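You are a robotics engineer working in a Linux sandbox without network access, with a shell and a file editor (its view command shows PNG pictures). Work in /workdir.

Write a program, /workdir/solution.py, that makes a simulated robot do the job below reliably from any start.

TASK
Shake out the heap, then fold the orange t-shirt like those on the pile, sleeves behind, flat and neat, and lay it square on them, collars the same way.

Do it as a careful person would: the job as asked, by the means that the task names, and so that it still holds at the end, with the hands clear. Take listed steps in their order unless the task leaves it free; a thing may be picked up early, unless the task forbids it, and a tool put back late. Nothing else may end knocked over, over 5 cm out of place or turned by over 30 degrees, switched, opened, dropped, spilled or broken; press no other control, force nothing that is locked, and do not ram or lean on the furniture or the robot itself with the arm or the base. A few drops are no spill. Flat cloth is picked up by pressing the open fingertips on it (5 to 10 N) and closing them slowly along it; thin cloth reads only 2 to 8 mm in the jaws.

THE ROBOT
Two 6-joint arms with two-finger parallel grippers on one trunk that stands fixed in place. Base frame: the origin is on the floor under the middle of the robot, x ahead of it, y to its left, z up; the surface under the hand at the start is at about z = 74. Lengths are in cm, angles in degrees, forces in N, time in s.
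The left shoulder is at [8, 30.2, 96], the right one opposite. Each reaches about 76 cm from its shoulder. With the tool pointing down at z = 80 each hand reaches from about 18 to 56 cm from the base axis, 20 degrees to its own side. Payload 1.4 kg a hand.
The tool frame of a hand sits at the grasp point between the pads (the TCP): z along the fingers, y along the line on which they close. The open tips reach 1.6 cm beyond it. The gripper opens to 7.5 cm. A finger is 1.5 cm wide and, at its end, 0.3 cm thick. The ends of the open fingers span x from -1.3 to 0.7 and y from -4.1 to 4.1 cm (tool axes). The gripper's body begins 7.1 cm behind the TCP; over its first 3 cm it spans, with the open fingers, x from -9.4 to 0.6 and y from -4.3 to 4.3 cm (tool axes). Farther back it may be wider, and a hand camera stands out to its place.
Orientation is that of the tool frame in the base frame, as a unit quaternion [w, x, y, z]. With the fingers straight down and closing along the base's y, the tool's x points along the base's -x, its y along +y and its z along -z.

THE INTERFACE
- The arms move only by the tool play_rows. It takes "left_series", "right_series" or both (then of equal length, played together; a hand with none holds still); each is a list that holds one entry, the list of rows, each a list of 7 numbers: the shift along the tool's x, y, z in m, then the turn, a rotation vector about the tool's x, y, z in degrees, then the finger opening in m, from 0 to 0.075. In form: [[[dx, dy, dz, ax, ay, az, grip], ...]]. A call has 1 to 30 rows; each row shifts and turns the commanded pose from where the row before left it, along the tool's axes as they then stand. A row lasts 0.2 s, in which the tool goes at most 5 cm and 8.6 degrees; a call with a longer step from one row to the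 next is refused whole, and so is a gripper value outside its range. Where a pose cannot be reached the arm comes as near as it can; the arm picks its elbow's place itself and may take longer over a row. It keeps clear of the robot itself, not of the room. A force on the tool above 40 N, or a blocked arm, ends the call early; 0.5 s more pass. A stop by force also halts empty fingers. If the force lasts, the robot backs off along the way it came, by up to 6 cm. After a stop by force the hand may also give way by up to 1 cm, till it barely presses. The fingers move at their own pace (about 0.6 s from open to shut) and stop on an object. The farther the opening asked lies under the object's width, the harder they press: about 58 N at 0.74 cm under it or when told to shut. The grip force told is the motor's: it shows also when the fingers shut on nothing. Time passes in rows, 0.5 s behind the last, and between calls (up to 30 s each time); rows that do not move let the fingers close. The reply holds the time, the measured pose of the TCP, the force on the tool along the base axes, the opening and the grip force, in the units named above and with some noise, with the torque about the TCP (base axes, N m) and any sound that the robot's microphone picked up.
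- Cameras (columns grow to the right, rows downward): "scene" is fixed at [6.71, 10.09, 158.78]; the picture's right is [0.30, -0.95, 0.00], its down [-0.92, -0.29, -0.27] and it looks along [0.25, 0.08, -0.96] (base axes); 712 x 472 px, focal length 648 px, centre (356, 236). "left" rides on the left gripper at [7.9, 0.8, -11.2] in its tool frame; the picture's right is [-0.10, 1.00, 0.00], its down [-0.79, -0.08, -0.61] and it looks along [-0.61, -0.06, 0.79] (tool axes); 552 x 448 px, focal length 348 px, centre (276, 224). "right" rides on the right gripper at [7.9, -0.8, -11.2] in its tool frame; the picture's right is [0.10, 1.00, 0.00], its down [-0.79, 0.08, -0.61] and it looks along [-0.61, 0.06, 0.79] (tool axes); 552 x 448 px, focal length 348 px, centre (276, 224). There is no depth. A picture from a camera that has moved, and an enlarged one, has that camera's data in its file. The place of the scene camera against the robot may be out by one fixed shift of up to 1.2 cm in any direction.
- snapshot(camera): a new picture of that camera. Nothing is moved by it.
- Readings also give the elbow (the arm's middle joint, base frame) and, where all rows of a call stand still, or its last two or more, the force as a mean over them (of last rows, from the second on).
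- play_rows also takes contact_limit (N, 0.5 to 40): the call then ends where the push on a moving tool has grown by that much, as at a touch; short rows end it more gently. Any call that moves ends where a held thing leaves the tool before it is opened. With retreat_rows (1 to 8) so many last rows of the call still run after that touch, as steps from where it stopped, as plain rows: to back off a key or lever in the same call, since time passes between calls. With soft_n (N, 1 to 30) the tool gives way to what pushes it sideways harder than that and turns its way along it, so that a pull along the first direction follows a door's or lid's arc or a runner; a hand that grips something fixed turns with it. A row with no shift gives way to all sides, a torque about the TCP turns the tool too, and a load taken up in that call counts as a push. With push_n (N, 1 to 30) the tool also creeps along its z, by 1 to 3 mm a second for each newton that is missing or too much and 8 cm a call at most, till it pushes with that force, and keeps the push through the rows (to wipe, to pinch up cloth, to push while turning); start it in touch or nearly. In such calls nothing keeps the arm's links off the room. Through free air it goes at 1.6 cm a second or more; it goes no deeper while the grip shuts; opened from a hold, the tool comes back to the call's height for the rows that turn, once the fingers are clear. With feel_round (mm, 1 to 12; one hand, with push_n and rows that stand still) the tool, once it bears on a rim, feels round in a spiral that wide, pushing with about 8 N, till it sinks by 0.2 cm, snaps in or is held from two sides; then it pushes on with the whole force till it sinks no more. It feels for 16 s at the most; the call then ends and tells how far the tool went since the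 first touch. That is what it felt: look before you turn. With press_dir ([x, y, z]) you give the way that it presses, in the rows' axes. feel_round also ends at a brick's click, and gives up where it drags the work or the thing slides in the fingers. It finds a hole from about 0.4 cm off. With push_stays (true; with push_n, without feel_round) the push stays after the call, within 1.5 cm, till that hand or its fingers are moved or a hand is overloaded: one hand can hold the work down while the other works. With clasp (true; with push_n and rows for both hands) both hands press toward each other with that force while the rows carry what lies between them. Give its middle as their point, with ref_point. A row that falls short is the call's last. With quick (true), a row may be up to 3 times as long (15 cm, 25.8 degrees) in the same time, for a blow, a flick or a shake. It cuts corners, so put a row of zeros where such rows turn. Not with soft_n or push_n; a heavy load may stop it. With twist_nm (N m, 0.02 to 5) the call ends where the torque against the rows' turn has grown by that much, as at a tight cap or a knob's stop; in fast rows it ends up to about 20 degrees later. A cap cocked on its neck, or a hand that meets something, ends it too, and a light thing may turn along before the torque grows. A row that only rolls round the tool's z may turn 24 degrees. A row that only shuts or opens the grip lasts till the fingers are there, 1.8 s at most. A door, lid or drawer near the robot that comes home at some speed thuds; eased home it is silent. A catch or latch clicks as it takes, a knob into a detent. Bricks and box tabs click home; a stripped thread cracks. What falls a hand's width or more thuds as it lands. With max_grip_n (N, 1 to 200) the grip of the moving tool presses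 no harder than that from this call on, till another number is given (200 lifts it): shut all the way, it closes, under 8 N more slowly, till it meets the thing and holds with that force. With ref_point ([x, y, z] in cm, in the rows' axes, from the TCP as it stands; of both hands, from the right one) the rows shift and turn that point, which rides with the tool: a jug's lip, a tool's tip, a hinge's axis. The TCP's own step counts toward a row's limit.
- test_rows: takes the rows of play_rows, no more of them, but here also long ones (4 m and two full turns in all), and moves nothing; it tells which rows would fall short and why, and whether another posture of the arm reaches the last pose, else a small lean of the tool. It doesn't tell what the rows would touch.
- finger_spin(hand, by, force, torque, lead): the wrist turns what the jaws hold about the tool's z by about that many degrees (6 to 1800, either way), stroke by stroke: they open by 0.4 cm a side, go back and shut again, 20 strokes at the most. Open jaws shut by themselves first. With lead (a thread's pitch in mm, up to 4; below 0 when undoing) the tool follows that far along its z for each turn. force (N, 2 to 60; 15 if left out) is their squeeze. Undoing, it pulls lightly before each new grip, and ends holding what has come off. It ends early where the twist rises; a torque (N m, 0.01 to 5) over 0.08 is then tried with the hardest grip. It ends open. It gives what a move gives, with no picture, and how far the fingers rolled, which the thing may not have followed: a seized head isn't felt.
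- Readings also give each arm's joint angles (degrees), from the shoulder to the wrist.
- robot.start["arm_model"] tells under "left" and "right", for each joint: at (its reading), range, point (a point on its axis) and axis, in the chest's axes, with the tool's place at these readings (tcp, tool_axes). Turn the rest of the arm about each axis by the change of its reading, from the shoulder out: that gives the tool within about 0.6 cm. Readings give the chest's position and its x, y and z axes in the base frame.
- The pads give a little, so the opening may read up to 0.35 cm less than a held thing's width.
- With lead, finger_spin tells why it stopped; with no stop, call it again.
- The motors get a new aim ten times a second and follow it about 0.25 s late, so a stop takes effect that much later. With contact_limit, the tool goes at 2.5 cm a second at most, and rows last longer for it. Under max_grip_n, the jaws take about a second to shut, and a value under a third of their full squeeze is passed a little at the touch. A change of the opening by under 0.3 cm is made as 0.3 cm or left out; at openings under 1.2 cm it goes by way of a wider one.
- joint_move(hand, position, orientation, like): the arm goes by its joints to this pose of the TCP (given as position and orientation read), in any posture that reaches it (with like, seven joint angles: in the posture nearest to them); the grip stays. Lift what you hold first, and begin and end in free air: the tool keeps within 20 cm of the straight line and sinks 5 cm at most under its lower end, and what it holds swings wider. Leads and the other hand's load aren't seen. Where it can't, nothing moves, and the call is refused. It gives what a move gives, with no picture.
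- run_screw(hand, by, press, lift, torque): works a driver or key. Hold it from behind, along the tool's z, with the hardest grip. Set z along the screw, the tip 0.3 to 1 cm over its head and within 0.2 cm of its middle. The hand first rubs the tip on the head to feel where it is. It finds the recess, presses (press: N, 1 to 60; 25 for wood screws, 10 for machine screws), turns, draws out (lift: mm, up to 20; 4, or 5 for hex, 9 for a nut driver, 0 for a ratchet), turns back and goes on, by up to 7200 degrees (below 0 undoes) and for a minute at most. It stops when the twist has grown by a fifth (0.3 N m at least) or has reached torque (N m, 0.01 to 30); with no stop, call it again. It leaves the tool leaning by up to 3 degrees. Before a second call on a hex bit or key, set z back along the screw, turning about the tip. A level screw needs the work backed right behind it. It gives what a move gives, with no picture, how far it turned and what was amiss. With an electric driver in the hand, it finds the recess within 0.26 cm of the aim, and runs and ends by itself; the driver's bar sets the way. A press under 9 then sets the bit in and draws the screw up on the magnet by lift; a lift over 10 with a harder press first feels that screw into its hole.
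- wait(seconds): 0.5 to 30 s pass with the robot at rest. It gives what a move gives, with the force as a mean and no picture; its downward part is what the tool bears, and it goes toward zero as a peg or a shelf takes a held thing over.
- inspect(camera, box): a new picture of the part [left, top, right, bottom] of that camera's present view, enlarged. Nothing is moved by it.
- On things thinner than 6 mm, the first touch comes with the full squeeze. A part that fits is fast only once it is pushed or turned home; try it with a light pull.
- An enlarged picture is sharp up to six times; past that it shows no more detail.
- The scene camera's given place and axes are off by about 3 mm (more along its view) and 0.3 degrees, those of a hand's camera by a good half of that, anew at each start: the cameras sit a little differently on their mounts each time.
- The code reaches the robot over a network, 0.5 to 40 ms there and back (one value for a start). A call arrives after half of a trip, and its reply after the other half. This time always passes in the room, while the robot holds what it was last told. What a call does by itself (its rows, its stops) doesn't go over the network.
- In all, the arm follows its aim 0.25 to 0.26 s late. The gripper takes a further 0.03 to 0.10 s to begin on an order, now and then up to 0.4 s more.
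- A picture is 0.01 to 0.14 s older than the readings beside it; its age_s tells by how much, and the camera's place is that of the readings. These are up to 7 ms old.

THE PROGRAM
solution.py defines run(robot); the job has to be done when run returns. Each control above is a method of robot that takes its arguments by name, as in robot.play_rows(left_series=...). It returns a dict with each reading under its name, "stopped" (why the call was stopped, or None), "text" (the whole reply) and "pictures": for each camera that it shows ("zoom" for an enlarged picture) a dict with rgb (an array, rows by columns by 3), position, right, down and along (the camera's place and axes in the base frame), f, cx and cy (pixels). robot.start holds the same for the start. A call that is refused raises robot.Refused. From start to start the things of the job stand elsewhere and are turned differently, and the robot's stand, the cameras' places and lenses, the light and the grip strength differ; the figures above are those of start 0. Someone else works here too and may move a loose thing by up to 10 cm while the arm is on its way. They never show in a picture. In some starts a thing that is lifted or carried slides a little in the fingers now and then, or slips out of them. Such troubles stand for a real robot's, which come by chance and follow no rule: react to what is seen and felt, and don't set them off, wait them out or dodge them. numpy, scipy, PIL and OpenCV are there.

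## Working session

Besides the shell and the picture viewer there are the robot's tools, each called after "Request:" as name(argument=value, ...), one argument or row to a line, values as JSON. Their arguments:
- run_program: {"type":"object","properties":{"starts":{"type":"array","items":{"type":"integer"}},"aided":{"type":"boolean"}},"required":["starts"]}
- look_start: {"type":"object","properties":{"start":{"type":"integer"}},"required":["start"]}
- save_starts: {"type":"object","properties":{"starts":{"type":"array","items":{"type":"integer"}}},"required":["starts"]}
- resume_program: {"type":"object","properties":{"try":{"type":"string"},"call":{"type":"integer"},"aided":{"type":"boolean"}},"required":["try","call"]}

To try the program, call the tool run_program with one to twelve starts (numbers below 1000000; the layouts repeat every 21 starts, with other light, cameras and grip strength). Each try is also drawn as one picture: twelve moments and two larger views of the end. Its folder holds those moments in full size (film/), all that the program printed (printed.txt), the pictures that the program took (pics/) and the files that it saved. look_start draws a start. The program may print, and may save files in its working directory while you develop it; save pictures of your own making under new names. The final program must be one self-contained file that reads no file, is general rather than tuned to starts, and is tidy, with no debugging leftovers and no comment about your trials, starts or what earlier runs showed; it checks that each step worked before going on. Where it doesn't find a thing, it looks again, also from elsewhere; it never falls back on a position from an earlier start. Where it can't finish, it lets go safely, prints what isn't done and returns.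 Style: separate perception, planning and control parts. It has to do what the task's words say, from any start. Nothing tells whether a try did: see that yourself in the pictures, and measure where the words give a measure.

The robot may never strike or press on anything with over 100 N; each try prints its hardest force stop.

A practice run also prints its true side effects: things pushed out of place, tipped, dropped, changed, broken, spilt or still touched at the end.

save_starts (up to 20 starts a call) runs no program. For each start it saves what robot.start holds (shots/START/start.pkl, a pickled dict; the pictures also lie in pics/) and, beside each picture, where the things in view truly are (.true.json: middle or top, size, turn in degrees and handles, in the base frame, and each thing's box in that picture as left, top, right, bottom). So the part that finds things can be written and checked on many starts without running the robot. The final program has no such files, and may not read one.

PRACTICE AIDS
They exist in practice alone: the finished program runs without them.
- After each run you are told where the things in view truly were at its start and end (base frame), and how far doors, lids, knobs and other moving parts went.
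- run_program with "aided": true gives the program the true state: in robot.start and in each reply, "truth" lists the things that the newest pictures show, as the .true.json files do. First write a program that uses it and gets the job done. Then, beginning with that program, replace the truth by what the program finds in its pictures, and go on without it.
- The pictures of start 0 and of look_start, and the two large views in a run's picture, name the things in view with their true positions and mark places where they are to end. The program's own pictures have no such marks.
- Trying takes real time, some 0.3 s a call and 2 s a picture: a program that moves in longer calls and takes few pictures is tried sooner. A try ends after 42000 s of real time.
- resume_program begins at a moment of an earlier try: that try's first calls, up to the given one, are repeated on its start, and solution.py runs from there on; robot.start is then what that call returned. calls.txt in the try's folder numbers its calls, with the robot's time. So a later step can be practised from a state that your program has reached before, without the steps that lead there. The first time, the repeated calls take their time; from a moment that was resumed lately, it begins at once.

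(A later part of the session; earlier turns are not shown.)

```bash
cd /workdir && ls
```

```text
dev
pics
runs
shots
solution.py
start0
tmp
```

```bash
cd /workdir && cat dev/arm.py
```

```text
import time, pickle, builtins, os
import numpy as np
from scipy.spatial.transform import Rotation
np.set_printoptions(suppress=True)
def log(*a):
    with open('log.txt','a') as f: builtins.print(*a,file=f)

# ---------------------------------------------------------------- geometry
LEFT, RIGHT = "left", "right"
SIDES = (LEFT, RIGHT)
SIGN = {LEFT: 1.0, RIGHT: -1.0}
TABLE = 74.0
OPEN = 0.075
TIP = 1.6
UP = np.array([0.0, 0.0, 1.0])
JOINT_RANGE = np.array([[-148, 173], [-88, 118], [2, 175], [-88, 88], [2, 178], [-118, 118]], float)
UPPER_ARM, FOREARM, WRIST_LINK = 26.4, np.hypot(24.5, 6.0), 7.4
FOREARM_BEND = np.degrees(np.arctan2(6.0, 24.5))
WRIST_TO_TCP = np.array([4.4, 0.0, 16.63])
LEVEL_TOOL = np.array([[0, 0, 1], [0, 1, 0], [-1, 0, 0]], float)
HAND_HULL = np.array([[7.9, 0, -11.2, 3.2], [0, 3.8, 1, 1], [0, -3.8, 1, 1], [-1, 3.8, -7, 1.8], [-1, -3.8, -7, 1.8],
                      [-8, 3.5, -8, 1.8], [-8, -3.5, -8, 1.8], [-4.4, 0, -14, 3.8]])

def vec(*values):
    return np.array(values, float)

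def wrap(angle):
    return (angle + 180) % 360 - 180

def unit(v):
    return v / np.maximum(np.linalg.norm(v, axis=-1, keepdims=True), 1e-9)

def bearing(v):
    return np.degrees(np.arctan2(v[..., 1], v[..., 0]))

def towards(angle):
    return vec(np.cos(np.radians(angle)), np.sin(np.radians(angle)))

def turn(axis, angle):
    a = np.radians(np.asarray(angle, float))
    i, j = (axis + 1) % 3, (axis + 2) % 3
    m = np.zeros(a.shape + (3, 3))
    m[..., axis, axis] = 1
    m[..., i, i] = m[..., j, j] = np.cos(a)
    m[..., j, i], m[..., i, j] = np.sin(a), -np.sin(a)
    return m

def angle_between(a, b):
    return np.degrees(np.arccos(np.clip(((a * b).sum((-1, -2)) - 1) / 2, -1, 1)))

def tool_frame(yaw, pitch, roll=0.0):
    return turn(2, yaw) @ turn(1, pitch) @ LEVEL_TOOL @ turn(2, roll)

def shoulder(side):
    return vec(6.0, 30.0 * SIGN[side], 96.0)

def radial_frame(side, point, pitch, roll=0.0):
    return tool_frame(bearing(np.asarray(point)[..., :2] - shoulder(side)[:2]), pitch, roll)

def arm_chain(side, q):
    s = -SIGN[side]
    yaw = turn(2, s * q[..., 0])
    root = shoulder(side) + yaw @ vec(2, 0, 0)
    elbow = root + yaw @ turn(1, q[..., 1]) @ vec(0, 0, UPPER_ARM)
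    wrist = elbow + yaw @ turn(1, q[..., 1] + q[..., 2] - 90) @ vec(24.5, 0, 6)
    link = yaw @ turn(1, q[..., 1] + q[..., 2] + q[..., 3] - 90)
    hand = wrist + link @ vec(WRIST_LINK, 0, 0)
    frame = link @ turn(2, -s * (q[..., 4] - 90)) @ turn(0, s * q[..., 5]) @ LEVEL_TOOL
    return np.stack([root, elbow, wrist, hand, hand + frame @ WRIST_TO_TCP], -2), frame

def solve_arm(side, point, frame):
    s = -SIGN[side]
    hand = point - frame @ WRIST_TO_TCP - shoulder(side)
    yaw = bearing(hand)
    m = turn(2, -yaw) @ frame @ LEVEL_TOOL.T
    pitch = np.degrees(np.arctan2(-m[..., 2, 0], m[..., 0, 0]))
    swing = np.degrees(np.arcsin(np.clip(m[..., 1, 0], -1, 1)))
    m = turn(2, -swing) @ turn(1, -pitch) @ m
    roll = np.degrees(np.arctan2(m[..., 2, 1], m[..., 1, 1]))
    out = np.hypot(hand[..., 0], hand[..., 1]) - 2 - WRIST_LINK * np.cos(np.radians(pitch))
    high = hand[..., 2] + WRIST_LINK * np.sin(np.radians(pitch))
    span = np.maximum(np.hypot(out, high), 1e-6)
    lift = np.degrees(np.arccos(np.clip((UPPER_ARM ** 2 + span ** 2 - FOREARM ** 2) / (2 * UPPER_ARM * span), -1, 1)))
    inner = np.degrees(np.arccos(np.clip((UPPER_ARM ** 2 + FOREARM ** 2 - span ** 2) / (2 * UPPER_ARM * FOREARM), -1, 1)))
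    q2, q3 = np.degrees(np.arctan2(out, high)) - lift, 180 - inner + FOREARM_BEND
    q = np.stack([s * yaw, q2, q3, wrap(pitch - (q2 + q3 - 90)), 90 - s * swing, s * roll], -1)
    return q, UPPER_ARM + FOREARM - span

def margins(side, point, frame):
    q, slack = solve_arm(side, point, frame)
    hull = point[..., None, :] + HAND_HULL[:, :3] @ np.swapaxes(frame, -1, -2)
    radius = HAND_HULL[:, 3]
    beyond = np.abs(hull - vec(0, 0, 80.5)) - vec(16.5, 45, 2.5)
    plate = np.linalg.norm(np.maximum(beyond, 0), axis=-1) + np.minimum(beyond.max(-1), 0) - radius
    off = hull - shoulder(side)
    off[..., 2] = np.maximum(off[..., 2] - 2, 0)
    post = np.linalg.norm(off, axis=-1) - radius - 6.5
    chain, _ = arm_chain(side, q)
    root, bone = chain[..., :1, :], chain[..., 1:2, :] - chain[..., :1, :]
    along = np.clip(((hull - root) * bone).sum(-1, keepdims=True) / UPPER_ARM ** 2, 0, 1)
    upper = np.linalg.norm(hull - root - along * bone, axis=-1) - radius - 4.5
    table = (hull[..., 2] - radius - TABLE)[..., [0, 3, 4, 5, 6, 7]] + vec(0.8, 0, 0, 0, 0, 0)
    gaps = np.stack([slack - 0.7, plate.min(-1) - 0.5, post.min(-1) - 0.5, upper.min(-1) - 0.5, table.min(-1) - 0.3], -1)
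    return np.concatenate([np.minimum(q - JOINT_RANGE[:, 0], JOINT_RANGE[:, 1] - q) - 4, 3 * gaps], -1)

def reachable(side, point, frame):
    return margins(side, point, frame).min(-1) > -0.5

def fit_frames(side, points, frames):
    nudges = np.stack([turn(axis, 1.0) for axis in range(3)])
    for _ in range(30):
        now = margins(side, points, frames)
        short = np.maximum(-now, 0)
        if short.max() < 0.2:
            break
        slope = margins(side, points[:, None], nudges @ frames[:, None]) - now[:, None]
        slope = np.clip(slope, -4, 4) * (short > 0)[:, None]
        step = np.linalg.solve(slope @ np.swapaxes(slope, 1, 2) + 0.01 * np.eye(3), slope @ short[..., None])[..., 0]
        step *= np.minimum(1, 8 / np.maximum(np.linalg.norm(step, axis=1, keepdims=True), 1e-9))
        frames = Rotation.from_rotvec(step, degrees=True).as_matrix() @ frames
    return frames

def fit_frame(side, point, frame):
    return fit_frames(side, np.asarray(point, float)[None], frame[None])[0]

def pinch_frame(side, spot, closing, slack=90, height=TABLE):
    heading = bearing(np.asarray(spot)[:2] - shoulder(side)[:2])
    twist, flip, pitch = (g.ravel() for g in np.meshgrid(np.arange(-slack, slack + 1, 5), (90, -90), np.arange(45, 116, 5)))
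    yaw = closing + twist + flip
    frames = tool_frame(yaw, pitch)
    points = vec(spot[0], spot[1], height) - frames[:, :, 2] * TIP
    good = reachable(side, points - UP, frames) & reachable(side, points + 5 * UP, frames)
    cost = np.abs(twist) + 0.6 * np.abs(pitch - 90) + 0.1 * np.abs(wrap(yaw - heading)) + 1e6 * ~good
    return frames[cost.argmin()] if good.any() else None

# ---------------------------------------------------------------- control
class Path:
    STEPS = 24
    def __init__(self, side, point, frame, grip):
        self.side = side
        self.points, self.frames, self.grips, self.dwell = point[None], frame[None], vec(grip), vec(0)
    def _extend(self, points, frames, grip, dwell=0.0, fit=True):
        grips = np.full(self.STEPS, self.grips[-1] if grip is None else grip)
        self.points = np.concatenate([self.points, points])
        self.frames = np.concatenate([self.frames, fit_frames(self.side, points, frames) if fit else frames])
        self.grips = np.concatenate([self.grips, grips])
        self.dwell = np.concatenate([self.dwell, np.full(self.STEPS, dwell / self.STEPS)])
        return self
    @property
    def end(self): return self.points[-1]
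    def line(self, point, frame=None, grip=None, rows=0):
        point = np.asarray(point, float)
        part = np.linspace(0, 1, self.STEPS + 1)[1:, None]
        start = self.frames[-1]
        frame = fit_frame(self.side, point, start if frame is None else frame)
        spin = Rotation.from_matrix(start.T @ frame).as_rotvec()
        return self._extend(self.end + part * (point - self.end), start @ Rotation.from_rotvec(part * spin).as_matrix(), grip, rows)
    def swing(self, point, frame, grip=None):
        point = np.asarray(point, float)
        part = np.linspace(0, 1, self.STEPS + 1)[1:, None]
        first, _ = solve_arm(self.side, self.end, self.frames[-1])
        last, _ = solve_arm(self.side, point, fit_frame(self.side, point, frame))
        chain, frames = arm_chain(self.side, first + part * (last - first))
        return self._extend(chain[:, -1] + (1 - part) * (self.end - arm_chain(self.side, first)[0][-1]), frames, grip)
    def shift(self, step, rows=0, grip=None):
        part = np.linspace(0, 1, self.STEPS + 1)[1:, None]
        return self._extend(self.end + part * step, np.repeat(self.frames[-1:], self.STEPS, 0), grip, rows, False)
    def stay(self, rows, grip=None):
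        return self.shift((0 if grip is None else 0.15) * rows * UP, rows, grip)

class Arms:
    def __init__(self, robot):
        self.robot, self.state = robot, robot.start
        self.command = {side: (*self.pose(side), OPEN) for side in SIDES}
        self.t=time.time(); self.hist={}
    def pose(self, side):
        w, x, y, z = self.state[side + "_orientation"]
        return np.array(self.state[side + "_position"]), Rotation.from_quat([x, y, z, w]).as_matrix()
    def gap(self, side):
        return self.state[side + "_finger_gap"]
    def path(self, side):
        return Path(side, *self.command[side])
    def follow(self, *paths, speed=4.6, tag='', **options):
        count = max(len(p.points) for p in paths)
        effort = np.zeros(count)
        for p in paths:
            steps = np.maximum(np.linalg.norm(np.diff(p.points, axis=0), axis=1) / speed,
                               angle_between(p.frames[1:], p.frames[:-1]) / (23 if options.get('quick') else 8))
            effort[1:len(p.points)] = np.maximum(effort[1:len(p.points)], np.maximum(steps, p.dwell[1:]))
        clock = np.cumsum(effort + 1e-6)
        rows = max(1, int(np.ceil(clock[-1] - 0.02)))
        at = np.interp(np.linspace(clock[0], clock[-1], rows + 1)[1:], clock, np.arange(count))
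        poses = {}
        for p in paths:
            index = np.minimum(at, len(p.points) - 1)
            low = np.minimum(index.astype(int), len(p.points) - 2)
            part = (index - low)[:, None]
            spin = Rotation.from_matrix(np.swapaxes(p.frames[low], 1, 2) @ p.frames[low + 1]).as_rotvec()
            poses[p.side] = list(zip(p.points[low] + part * (p.points[low + 1] - p.points[low]),
                                     p.frames[low] @ Rotation.from_rotvec(part * spin).as_matrix(),
                                     p.grips[np.round(index).astype(int)]))
        return self.play(poses, tag, **options)
    def play(self, poses, tag='', **options):
        for first in range(0, len(next(iter(poses.values()))), 30):
            series = {}
            for side, steps in poses.items():
                rows = []
                for point, frame, grip in steps[first:first + 30]:
                    before, axes, _ = self.command[side]
                    m=margins(side,point,frame)
                    if m.min()<-3.5 and point[2]>76: log('WARN reach',tag,side,np.round(point,1),m.argmin(),round(m.min(),1))
                    rows.append([*map(float, axes.T @ (point - before) / 100),
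                                 *map(float, Rotation.from_matrix(axes.T @ frame).as_rotvec(degrees=True)), round(float(grip), 4)])
                    self.command[side] = (point, frame, grip)
                series[side + "_series"] = [rows]
            cl=min(clearance(*[(poses[a][k] if a in poses else self.command[a])[:2] for a in SIDES]) for k in range(first,first+len(rows)))
            if cl<2: log('WARN clearance',tag,round(cl,1))
            self.state = self.robot.play_rows(**series, **options); self.note(tag,poses)
            short = self.state["stopped"] or "out of reach" in self.state["text"]
            if short:
                for side in poses:
                    self.command[side] = (*self.pose(side), self.command[side][2])
            self.save()
            if short: return False
        return True
    # dev
    def note(s,tag,sides=SIDES):
        r=s.state; out=f"[{tag}] real {time.time()-s.t:.0f} clock {r['clock']}"
        for a in sides:
            p,R=s.pose(a); out+=f" | {a[0]} {np.round(p,1)} e{np.round(p-s.command[a][0],1)} {angle_between(R,s.command[a][1]):.0f}d F{r[a+'_wrist_force']} gap {s.gap(a)}"
        for l in r['text'].split('\n'):
            if l and not (l.startswith(('left_','right_','chest','clock')) or 'joints allow' in l): out+='\n    ! '+l
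        for t in r.get('truth') or []:
            if t['name']=='orange t-shirt': out+=f"\n    T {t['own_corners']} neck {t['neck']} open {t['lies_open']}"
        log(out); s.t=time.time()
    def save(s): s.hist[s.state['clock']]=dict(s.command); pickle.dump(s.hist,open('cmd.pkl','wb'))
    def restore(s,run):
        h=pickle.load(open(f'/workdir/runs/{run}/cmd.pkl','rb')); k=min(h,key=lambda c:abs(c-s.state['clock'])); log('restore',k,s.state['clock']); s.command=dict(h[k]); s.hist={c:v for c,v in h.items() if c<=k}
    def snap(s,cam): return s.robot.snapshot(camera=cam)['pictures'][cam]

def ticket(n):
    for k in range(n):
        try: os.close(os.open(f'/workdir/tmp/tk/{k}',os.O_CREAT|os.O_EXCL)); return k
        except FileExistsError: pass
    return 0
def shirt(b):
    for cam in ('scene','left','right'):
        for t in b.robot.snapshot(camera=cam).get('truth') or []:
            if t['name']=='orange t-shirt': log('    TT',{k:t[k] for k in ('own_corners','neck','corners','top_z','lies_open')}); return t
VIEW={LEFT:(vec(30,42,110),70),RIGHT:(vec(33,-16,110),68)}
def retreat(b,sides=SIDES,g=0.03,up=8):
    ps=[]
    for a in sides:
        p,pt=VIEW[a]; P=b.path(a).stay(2,g); P.line(P.end+up*UP); ps.append(P.swing(p,radial_frame(a,p,pt),OPEN))
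    b.follow(*ps,tag='retreat') or must(b.follow(*[b.path(a).swing(VIEW[a][0],radial_frame(a,*VIEW[a]),OPEN) for a in sides],tag='retreat2'))
def look(b):
    t=shirt(b); b.snap(LEFT); b.snap(RIGHT); return t
def resync(b,sides=SIDES):
    for a in sides: b.command[a]=(*b.pose(a),b.command[a][2])
def must(ok):
    if not ok: raise SystemExit('move cut short')
def pinch(b,targets,opening=0.04,depth=2.4,height=TABLE):
    tip={a:vec(xy[0],xy[1],height)-R[:,2]*TIP for a,(xy,R) in targets.items()}
    best=None
    for late in ((None,LEFT,RIGHT) if len(targets)>1 else (None,)):
        ps={}
        for a in targets:
            P=b.path(a)
            if late==a: P.stay(0)
            P.swing(tip[a]+9*UP,targets[a][1],opening)
            if late not in (None,a): P.stay(0)
            ps[a]=P.line(tip[a]+2.5*UP,targets[a][1])
        gap=clearance(*[(ps[a].points,ps[a].frames) for a in SIDES]).min() if len(ps)>1 else 9
        if best is None or gap>best[0]: best=(gap,ps)
        if gap>2.5: break
    must(b.follow(*best[1].values(),tag='hover'))
    fix={a:(tip[a]-b.pose(a)[0])*[.7,.7,0] for a in targets}
    deep={a:np.interp(np.linalg.norm((tip[a]-shoulder(a))[:2]),[25,45,55,63],[2,2.7,3.6,5])+.7*max(0,b.pose(a)[0][2]-b.command[a][0][2]) for a in targets}
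    if not b.follow(*[b.path(a).shift(fix[a]-1.2*UP,1).shift(-(deep[a]+1.3)*UP,4).stay(1).stay(3,0) for a in targets],tag='pinch'):
        must(b.follow(*[b.path(a).shift(-depth*UP,2,opening).stay(2,0) for a in targets],tag='pinch2'))
def grab(b,pts,slack=90,**kw):
    tg={a:(p[:2],pinch_frame(a,p[:2],p[2],slack)) for a,p in pts.items()}
    for a,v in tg.items():
        if v[1] is None: log('NO FRAME',a,v[0])
    tg={a:v for a,v in tg.items() if v[1] is not None}
    if tg: pinch(b,tg,**kw)
    return tg
def hang_pitch(z): return np.interp(z,[90,105,120,135,150],[90,70,45,10,-20])
def carry(b,ways,tag,keep=False,stay=0,**kw):
    "ways: side -> list of points; keep: keep the orientation, else turn with the arm"
    ps=[]
    for a,pts in ways.items():
        P=b.path(a); p0,R0,_=b.command[a]
        P.shift(max(0,77-p0[2])*UP); roll=solve_arm(a,p0,R0)[0][5]*-SIGN[a]
        for p in pts:
            p=np.array(p,float); P.line(p,R0 if keep else radial_frame(a,p,hang_pitch(p[2]),roll))
        ps.append(P.stay(stay) if stay else P)
    must(b.follow(*ps,tag=tag,**kw))
def moves(b,ways,frames,tag,stay=0,**kw):
    ps=[]
    for a,pts in ways.items():
        P=b.path(a); P.shift(max(0,77-P.end[2])*UP)
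        for p in pts: P.line(p[:3],turn(2,p[3] if len(p)>3 else 0)@frames[a])
        ps.append(P.stay(stay) if stay else P)
    must(b.follow(*ps,tag=tag,**kw))
def span(b): return np.linalg.norm(b.pose(LEFT)[0]-b.pose(RIGHT)[0])
HAND_BALLS=np.array([[9,0,-12.5,1],[0,5,-.8,1],[0,-5,-.8,1],[-.5,5,-7.6,1],[-.5,-5,-7.6,1],[-9.7,3.9,-6.1,1.1],[-9.7,-3.9,-6.1,1.1],[-4.4,0,-11,2],[-4.4,0,-16,3.4],[3,0,-11,.5]])
def arm_balls(side,point,frame):
    q,_=solve_arm(side,point,frame); ch,_=arm_chain(side,q)
    link=turn(2,-SIGN[side]*q[...,0])@turn(1,q[...,1]+q[...,2]+q[...,3]-90)
    t=np.linspace(0,1,5)[:,None]
    C=[point[...,None,:]+HAND_BALLS[:,:3]@np.swapaxes(frame,-1,-2),(ch[...,2,:]+link@vec(7.9,0,6.7))[...,None,:],
       ch[...,1:2,:]+t*(ch[...,2:3,:]-ch[...,1:2,:]),ch[...,0:1,:]+t[:4]*(ch[...,1:2,:]-ch[...,0:1,:])]
    return np.concatenate(C,-2),np.concatenate([HAND_BALLS[:,3],[3.5,6.2,5,4,3.5,5.1,5,5,5,5]])
def clearance(left,right):
    A,r=arm_balls(LEFT,*left); B,_=arm_balls(RIGHT,*right)
    return (np.linalg.norm(A[...,:,None,:]-B[...,None,:,:],axis=-1)-r[:,None]-r).min((-1,-2))
def leaning(side,point,yaw,ahead=None):
    point=np.asarray(point,float); heading=bearing(point[:2]-shoulder(side)[:2])
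    yaw=heading+np.clip(wrap(yaw-heading),-100,100)
    if ahead is not None: heading-=SIGN[side]*max(0,SIGN[side]*wrap(heading-ahead)-10)
    tilt=np.arange(-25,125,2.5)
    frames=turn(2,heading)@turn(1,-tilt)@tool_frame(yaw-heading,90)
    short=np.maximum(2-margins(side,np.repeat(point[None],len(tilt),0),frames).min(-1),0)
    return frames[(np.abs(tilt)+30*short).argmin()]
def yaw_of(R): return bearing(R[:2,1])-90
def hold(b,ways,tag,stay=0,ahead=0,**kw):
    ps=[]
    for a,pts in ways.items():
        P=b.path(a); P.shift(max(0,77-P.end[2])*UP)
        for p in pts: P.line(p[:3],leaning(a,p[:3],p[3],ahead))
        ps.append(P.stay(stay) if stay else P)
    must(b.follow(*ps,tag=tag,**kw))
def ridge(pts,half,ang,yaws,origin):
    "pts (u,z): u along the ridge normal (heading ang) from origin"
    n=towards(ang); l=vec(-n[1],n[0])
    return {a:[(*(vec(*origin)+u*n+SIGN[a]*half*l),z,yaws[a]+ang) for u,z in pts] for a in SIDES}
import cv2
def quick_mask(pic,z=75,s=4):
    xs=np.arange(10,85,1/s); ys=np.arange(-70,65,1/s); X,Y=np.meshgrid(xs,ys,indexing='ij')
    P=np.stack([X,Y,np.full_like(X,z)],-1)-np.array(pic['position']); d=P@np.array(pic['along'])
    u=pic['cx']+pic['f']*(P@np.array(pic['right']))/d-.5; v=pic['cy']+pic['f']*(P@np.array(pic['down']))/d-.5
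    im=cv2.GaussianBlur(pic['rgb'].astype('f4'),(0,0),1)+2
    r=cv2.remap(np.log(im[...,0]/im[...,1]),u.astype('f4'),v.astype('f4'),cv2.INTER_LINEAR)
    m=(r>.41).astype('u1'); return m,X,Y
def blob(pic,near,z=75):
    m,X,Y=quick_mask(pic,z); m=cv2.morphologyEx(m,cv2.MORPH_OPEN,np.ones((3,3),'u1')); n,lab=cv2.connectedComponents(m)
    d=np.where(m>0,np.hypot(X-near[0],Y-near[1]),1e9); k=lab.ravel()[d.argmin()]
    return np.stack([X[lab==k],Y[lab==k]],1)
def pinch_options(side,spot,closing,slack=90,height=TABLE,yaws=None):
    heading=bearing(np.asarray(spot)[:2]-shoulder(side)[:2])
    yaw,pitch=(g.ravel() for g in np.meshgrid(heading+np.arange(-115,116,10),np.arange(45,121,7.5)))
    twist=np.abs(wrap(2*(yaw-closing-90))/2)
    frames=tool_frame(yaw,pitch); points=vec(spot[0],spot[1],height)-frames[:,:,2]*TIP
    good=reachable(side,points-UP,frames)&reachable(side,points+5*UP,frames)&(twist<=slack+5)
    cost=twist+.6*np.abs(pitch-90)+.1*np.abs(wrap(yaw-heading))
    if yaws is not None: cost+=np.maximum(0,np.abs(wrap(yaw-yaws[0]))-yaws[1])
    k=np.flatnonzero(good); k=k[np.argsort(cost[k])][:90]
    return points[k],frames[k],cost[k]
def pinch_pair(pts,slack=90,yaws={}):
    o={a:pinch_options(a,pts[a][:2],pts[a][2],slack,yaws=yaws.get(a)) for a in SIDES}
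    gap=np.min([clearance((o[LEFT][0][:,None]+h*UP,o[LEFT][1][:,None]),(o[RIGHT][0][None]+h*UP,o[RIGHT][1][None])) for h in (0,9)],0)
    cost=o[LEFT][2][:,None]+o[RIGHT][2][None]+30*np.maximum(0,3.5-gap)
    i,j=np.unravel_index(cost.argmin(),cost.shape); log('pair',gap[i,j].round(1),cost[i,j].round(),[(yaw_of(F).round(),np.degrees(np.arccos(-F[2,2])).round()) for F in (o[LEFT][1][i],o[RIGHT][1][j])])
    return {LEFT:(pts[LEFT][:2],o[LEFT][1][i]),RIGHT:(pts[RIGHT][:2],o[RIGHT][1][j])}
def strokes(b,ways,tag,ahead=0,**kw):
    "one quick row per point"
    must(b.play({a:[(vec(*p[:3]),leaning(a,p[:3],p[3],ahead),b.command[a][2]) for p in pts] for a,pts in ways.items()},tag,quick=True,**kw))
def strokes(b,ways,tag,ahead=0,**kw):
    "one quick row per point"
    poses={}
    for a,pts in ways.items():
        F=b.command[a][1]; poses[a]=[]
        for p in pts:
            spin=Rotation.from_matrix(F.T@leaning(a,p[:3],p[3],ahead)).as_rotvec(degrees=True)
            F=F@Rotation.from_rotvec(spin*min(1,20/max(np.linalg.norm(spin),1e-6)),degrees=True).as_matrix()
            poses[a].append((vec(*p[:3]),F,b.command[a][2]))
    must(b.play(poses,tag,quick=True,**kw))
```

```bash
cd /workdir && cat dev/e9.py; cat dev/mock.py; cat dev/dry.sh; cat dev/top2.py; cat dev/mont.py
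```

```text
import sys; sys.path.insert(0,'/workdir/dev')
from arm import *
import arm
L,R=LEFT,RIGHT
def run(robot):
    try: go(robot)
    except SystemExit as e: log('ABORT',e)
def go(robot):
    b=Arms(robot); b.restore('028_start13')
    arm.VIEW={L:(vec(30,52,105),72),R:(vec(30,-22,105),72)}
    ca=2.7; ax=towards(ca); lat=towards(ca+90); m=vec(23.6,10.2)
    K={a:m+30.7*ax+SIGN[a]*21.7*lat for a in SIDES}
    tg=pinch_pair({a:(*K[a],ca+90) for a in SIDES}); pinch(b,tg,opening=.05)
    Y={a:yaw_of(tg[a][1])-ca for a in SIDES}; mid=(K[L]+K[R])/2; half=22.1; O=vec(36,22); ph=-25
    hold(b,{a:ridge([(0,82),(0,105)],half,ca,Y,mid)[a]+ridge([(8,120)],half,ph,Y,O)[a] for a in SIDES},'liftK',stay=5,speed=4,ahead=ph); log('span',span(b)); shirt(b)
    strokes(b,ridge([(20,120),(32,115),(34,121),(33,112),(32,100),(29,89)],half,ph,Y,O),'flingK',ahead=ph)
    hold(b,ridge([(15,81),(3,78.5),(0,77)],half,ph,Y,O),'layK',speed=3.5,ahead=ph)
    p={a:b.pose(a)[0][:2] for a in SIDES}
    retreat(b); t=look(b)
    lat=unit(p[L]-p[R]); ax=vec(lat[1],-lat[0]); ca=bearing(ax); m=(p[L]+p[R])/2
    pts=blob(b.snap('scene'),m+15*ax); u=(pts-m)@ax; w=(pts-m)@lat; e=w[np.abs(u-5)<1.5]; e=e[np.abs(e)<27]; c=(e.min()+e.max())/2; u0=u[np.abs(w-c+14.3)<1].min()
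    log('c',c,'w',e.max()-e.min(),'u0',u0,'hem',[(np.round((vec(*h[:2])-m)@ax-u0,1),np.round((vec(*h[:2])-m)@lat-c,1)) for h in t['own_corners']+[t['neck']]])
    B=m+(u0+1.8)*ax+(c-14.3)*lat; A=B+27*ax
    tg=pinch_pair({L:(*B,ca+90),R:(*A,ca+90)},yaws={a:(ca,20) for a in SIDES}); pinch(b,tg,opening=.045); b.snap(L); b.snap(R)
    Y={a:yaw_of(tg[a][1])-ca-90 for a in SIDES}; half=13.8; mid=(A+B)/2
    W={a:ridge([(0,82),(4,100)],half,ca+90,Y,mid)[a]+ridge([(0,116)],half,35,Y,(42,8))[a]+ridge([(34,124)],half,0,Y,(0,10))[a] for a in SIDES}
    hold(b,W,'liftJ',stay=5,speed=3,ahead=None); log('span',span(b)); shirt(b); b.snap(L); b.snap(R)
    hold(b,ridge([(38,118),(56,105.5)],half,0,Y,(0,10)),'outJ',speed=2.5); shirt(b)
    hold(b,ridge([(52,103),(27,79.5),(26,77.3)],half,0,Y,(0,10)),'layJ',speed=2.5)
    retreat(b); t=look(b)
import sys, pickle, json, glob, runpy, numpy as np
sys.path.insert(0,'/workdir/dev')
import arm
from arm import *
class Refused(Exception): pass
class Mock:
    Refused=Refused
    def __init__(s,i):
        s.start=pickle.load(open(f'/workdir/shots/{i}/start.pkl','rb'))
        s.truth=json.load(open(f'/workdir/shots/{i}/pics/000_scene.true.json'))['things']; s.start['truth']=s.truth; s.clock=0
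        if os.environ.get('TRUTH'): s.truth[0].update(eval(os.environ['TRUTH']))
        init=arm.Arms.__init__
        def hook(arms,robot): init(arms,robot); s.arms=arms
        arm.Arms.__init__=hook
    def reply(s):
        r=dict(s.start); r['pictures']={}; r['text']=''; r['clock']=round(s.clock,1)
        for a,(p,R,g) in s.arms.command.items():
            q=Rotation.from_matrix(R).as_quat(); r[a+'_position']=list(p); r[a+'_orientation']=[q[3],*q[:3]]; r[a+'_finger_gap']=max(g*100,0.6)
        return r
    def play_rows(s,left_series=None,right_series=None,quick=False,**kw):
        for a,ser in (('left',left_series),('right',right_series)):
            if ser is None: continue
            rows=ser[0]; assert 1<=len(rows)<=30; k=3 if quick else 1
            for i,row in enumerate(rows):
                if np.linalg.norm(row[:3])>.05*k+1e-9 or np.linalg.norm(row[3:6])>8.6*k or not 0<=row[6]<=.075: raise Refused(f'{a} {i} {row}')
        s.clock+=.2*len(rows)+.5
        return s.reply()
    def joint_move(s,**kw): s.clock+=2; return s.reply()
    def wait(s,seconds): s.clock+=seconds; return s.reply()
    def snapshot(s,camera):
        if camera=='scene' and os.environ.get('PIC'):
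            from top import load
            return {'pictures':{camera:load('/workdir/'+os.environ['PIC'])},'truth':s.truth}
        return {'pictures':{camera:s.start['pictures'][camera]},'truth':s.truth}
    def inspect(s,camera,box): return {'pictures':{'zoom':s.start['pictures'][camera]},'truth':s.truth}
if __name__=='__main__':
    runpy.run_path('/workdir/solution.py')['run'](Mock(int(sys.argv[1])))
#!/bin/bash
mkdir -p /workdir/tmp/dry; cd /workdir/tmp/dry; rm -f log.txt; python3 /workdir/dev/mock.py "$@" 2>&1 | tail -8; grep WARN log.txt | head -12; grep clock log.txt | tail -1
import sys,json,numpy as np,cv2
sys.path.insert(0,'/workdir/dev')
from top import *
z=float(sys.argv[1]); x0,x1,y0,y1,s=map(int,sys.argv[2].split(',')); kw=dict(x0=x0,x1=x1,y0=y0,y1=y1,s=s); ims=[]
for f in sys.argv[3:]:
    im=grid(topview(load(f),z,**kw),**kw); cv2.putText(im,f[-14:],(60,20),0,.6,(255,255,255),1); ims.append(im)
if len(ims)%2 and len(ims)>1: ims.append(ims[0]*0)
M=ims[0] if len(ims)==1 else np.vstack([np.hstack(ims[k:k+2]) for k in range(0,len(ims),2)])
cv2.imwrite('/workdir/tmp/m.png',M[...,::-1])
import sys, glob, cv2, numpy as np, os
def mont(files,out,cols=3,w=640):
    ims=[]
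    for f in files:
        im=cv2.imread(f); h=int(w*0.75); s=min(w/im.shape[1],h/im.shape[0]); im=cv2.resize(im,None,fx=s,fy=s,interpolation=cv2.INTER_AREA if s<1 else cv2.INTER_CUBIC)
        c=np.zeros((h,w,3),np.uint8); c[:min(h,im.shape[0]),:min(w,im.shape[1])]=im[:h,:w]
        cv2.putText(c,os.path.basename(f)[:-4],(4,16),0,.55,(0,0,0),3); cv2.putText(c,os.path.basename(f)[:-4],(4,16),0,.55,(255,255,255),1); ims.append(c)
    while len(ims)%cols: ims.append(np.zeros_like(ims[0]))
    cv2.imwrite(out,np.vstack([np.hstack(ims[k:k+cols]) for k in range(0,len(ims),cols)]))
if __name__=='__main__':
    cols=int(sys.argv[1]); w=int(sys.argv[2]); mont(sys.argv[3:],'/workdir/tmp/m.png',cols,w)
```

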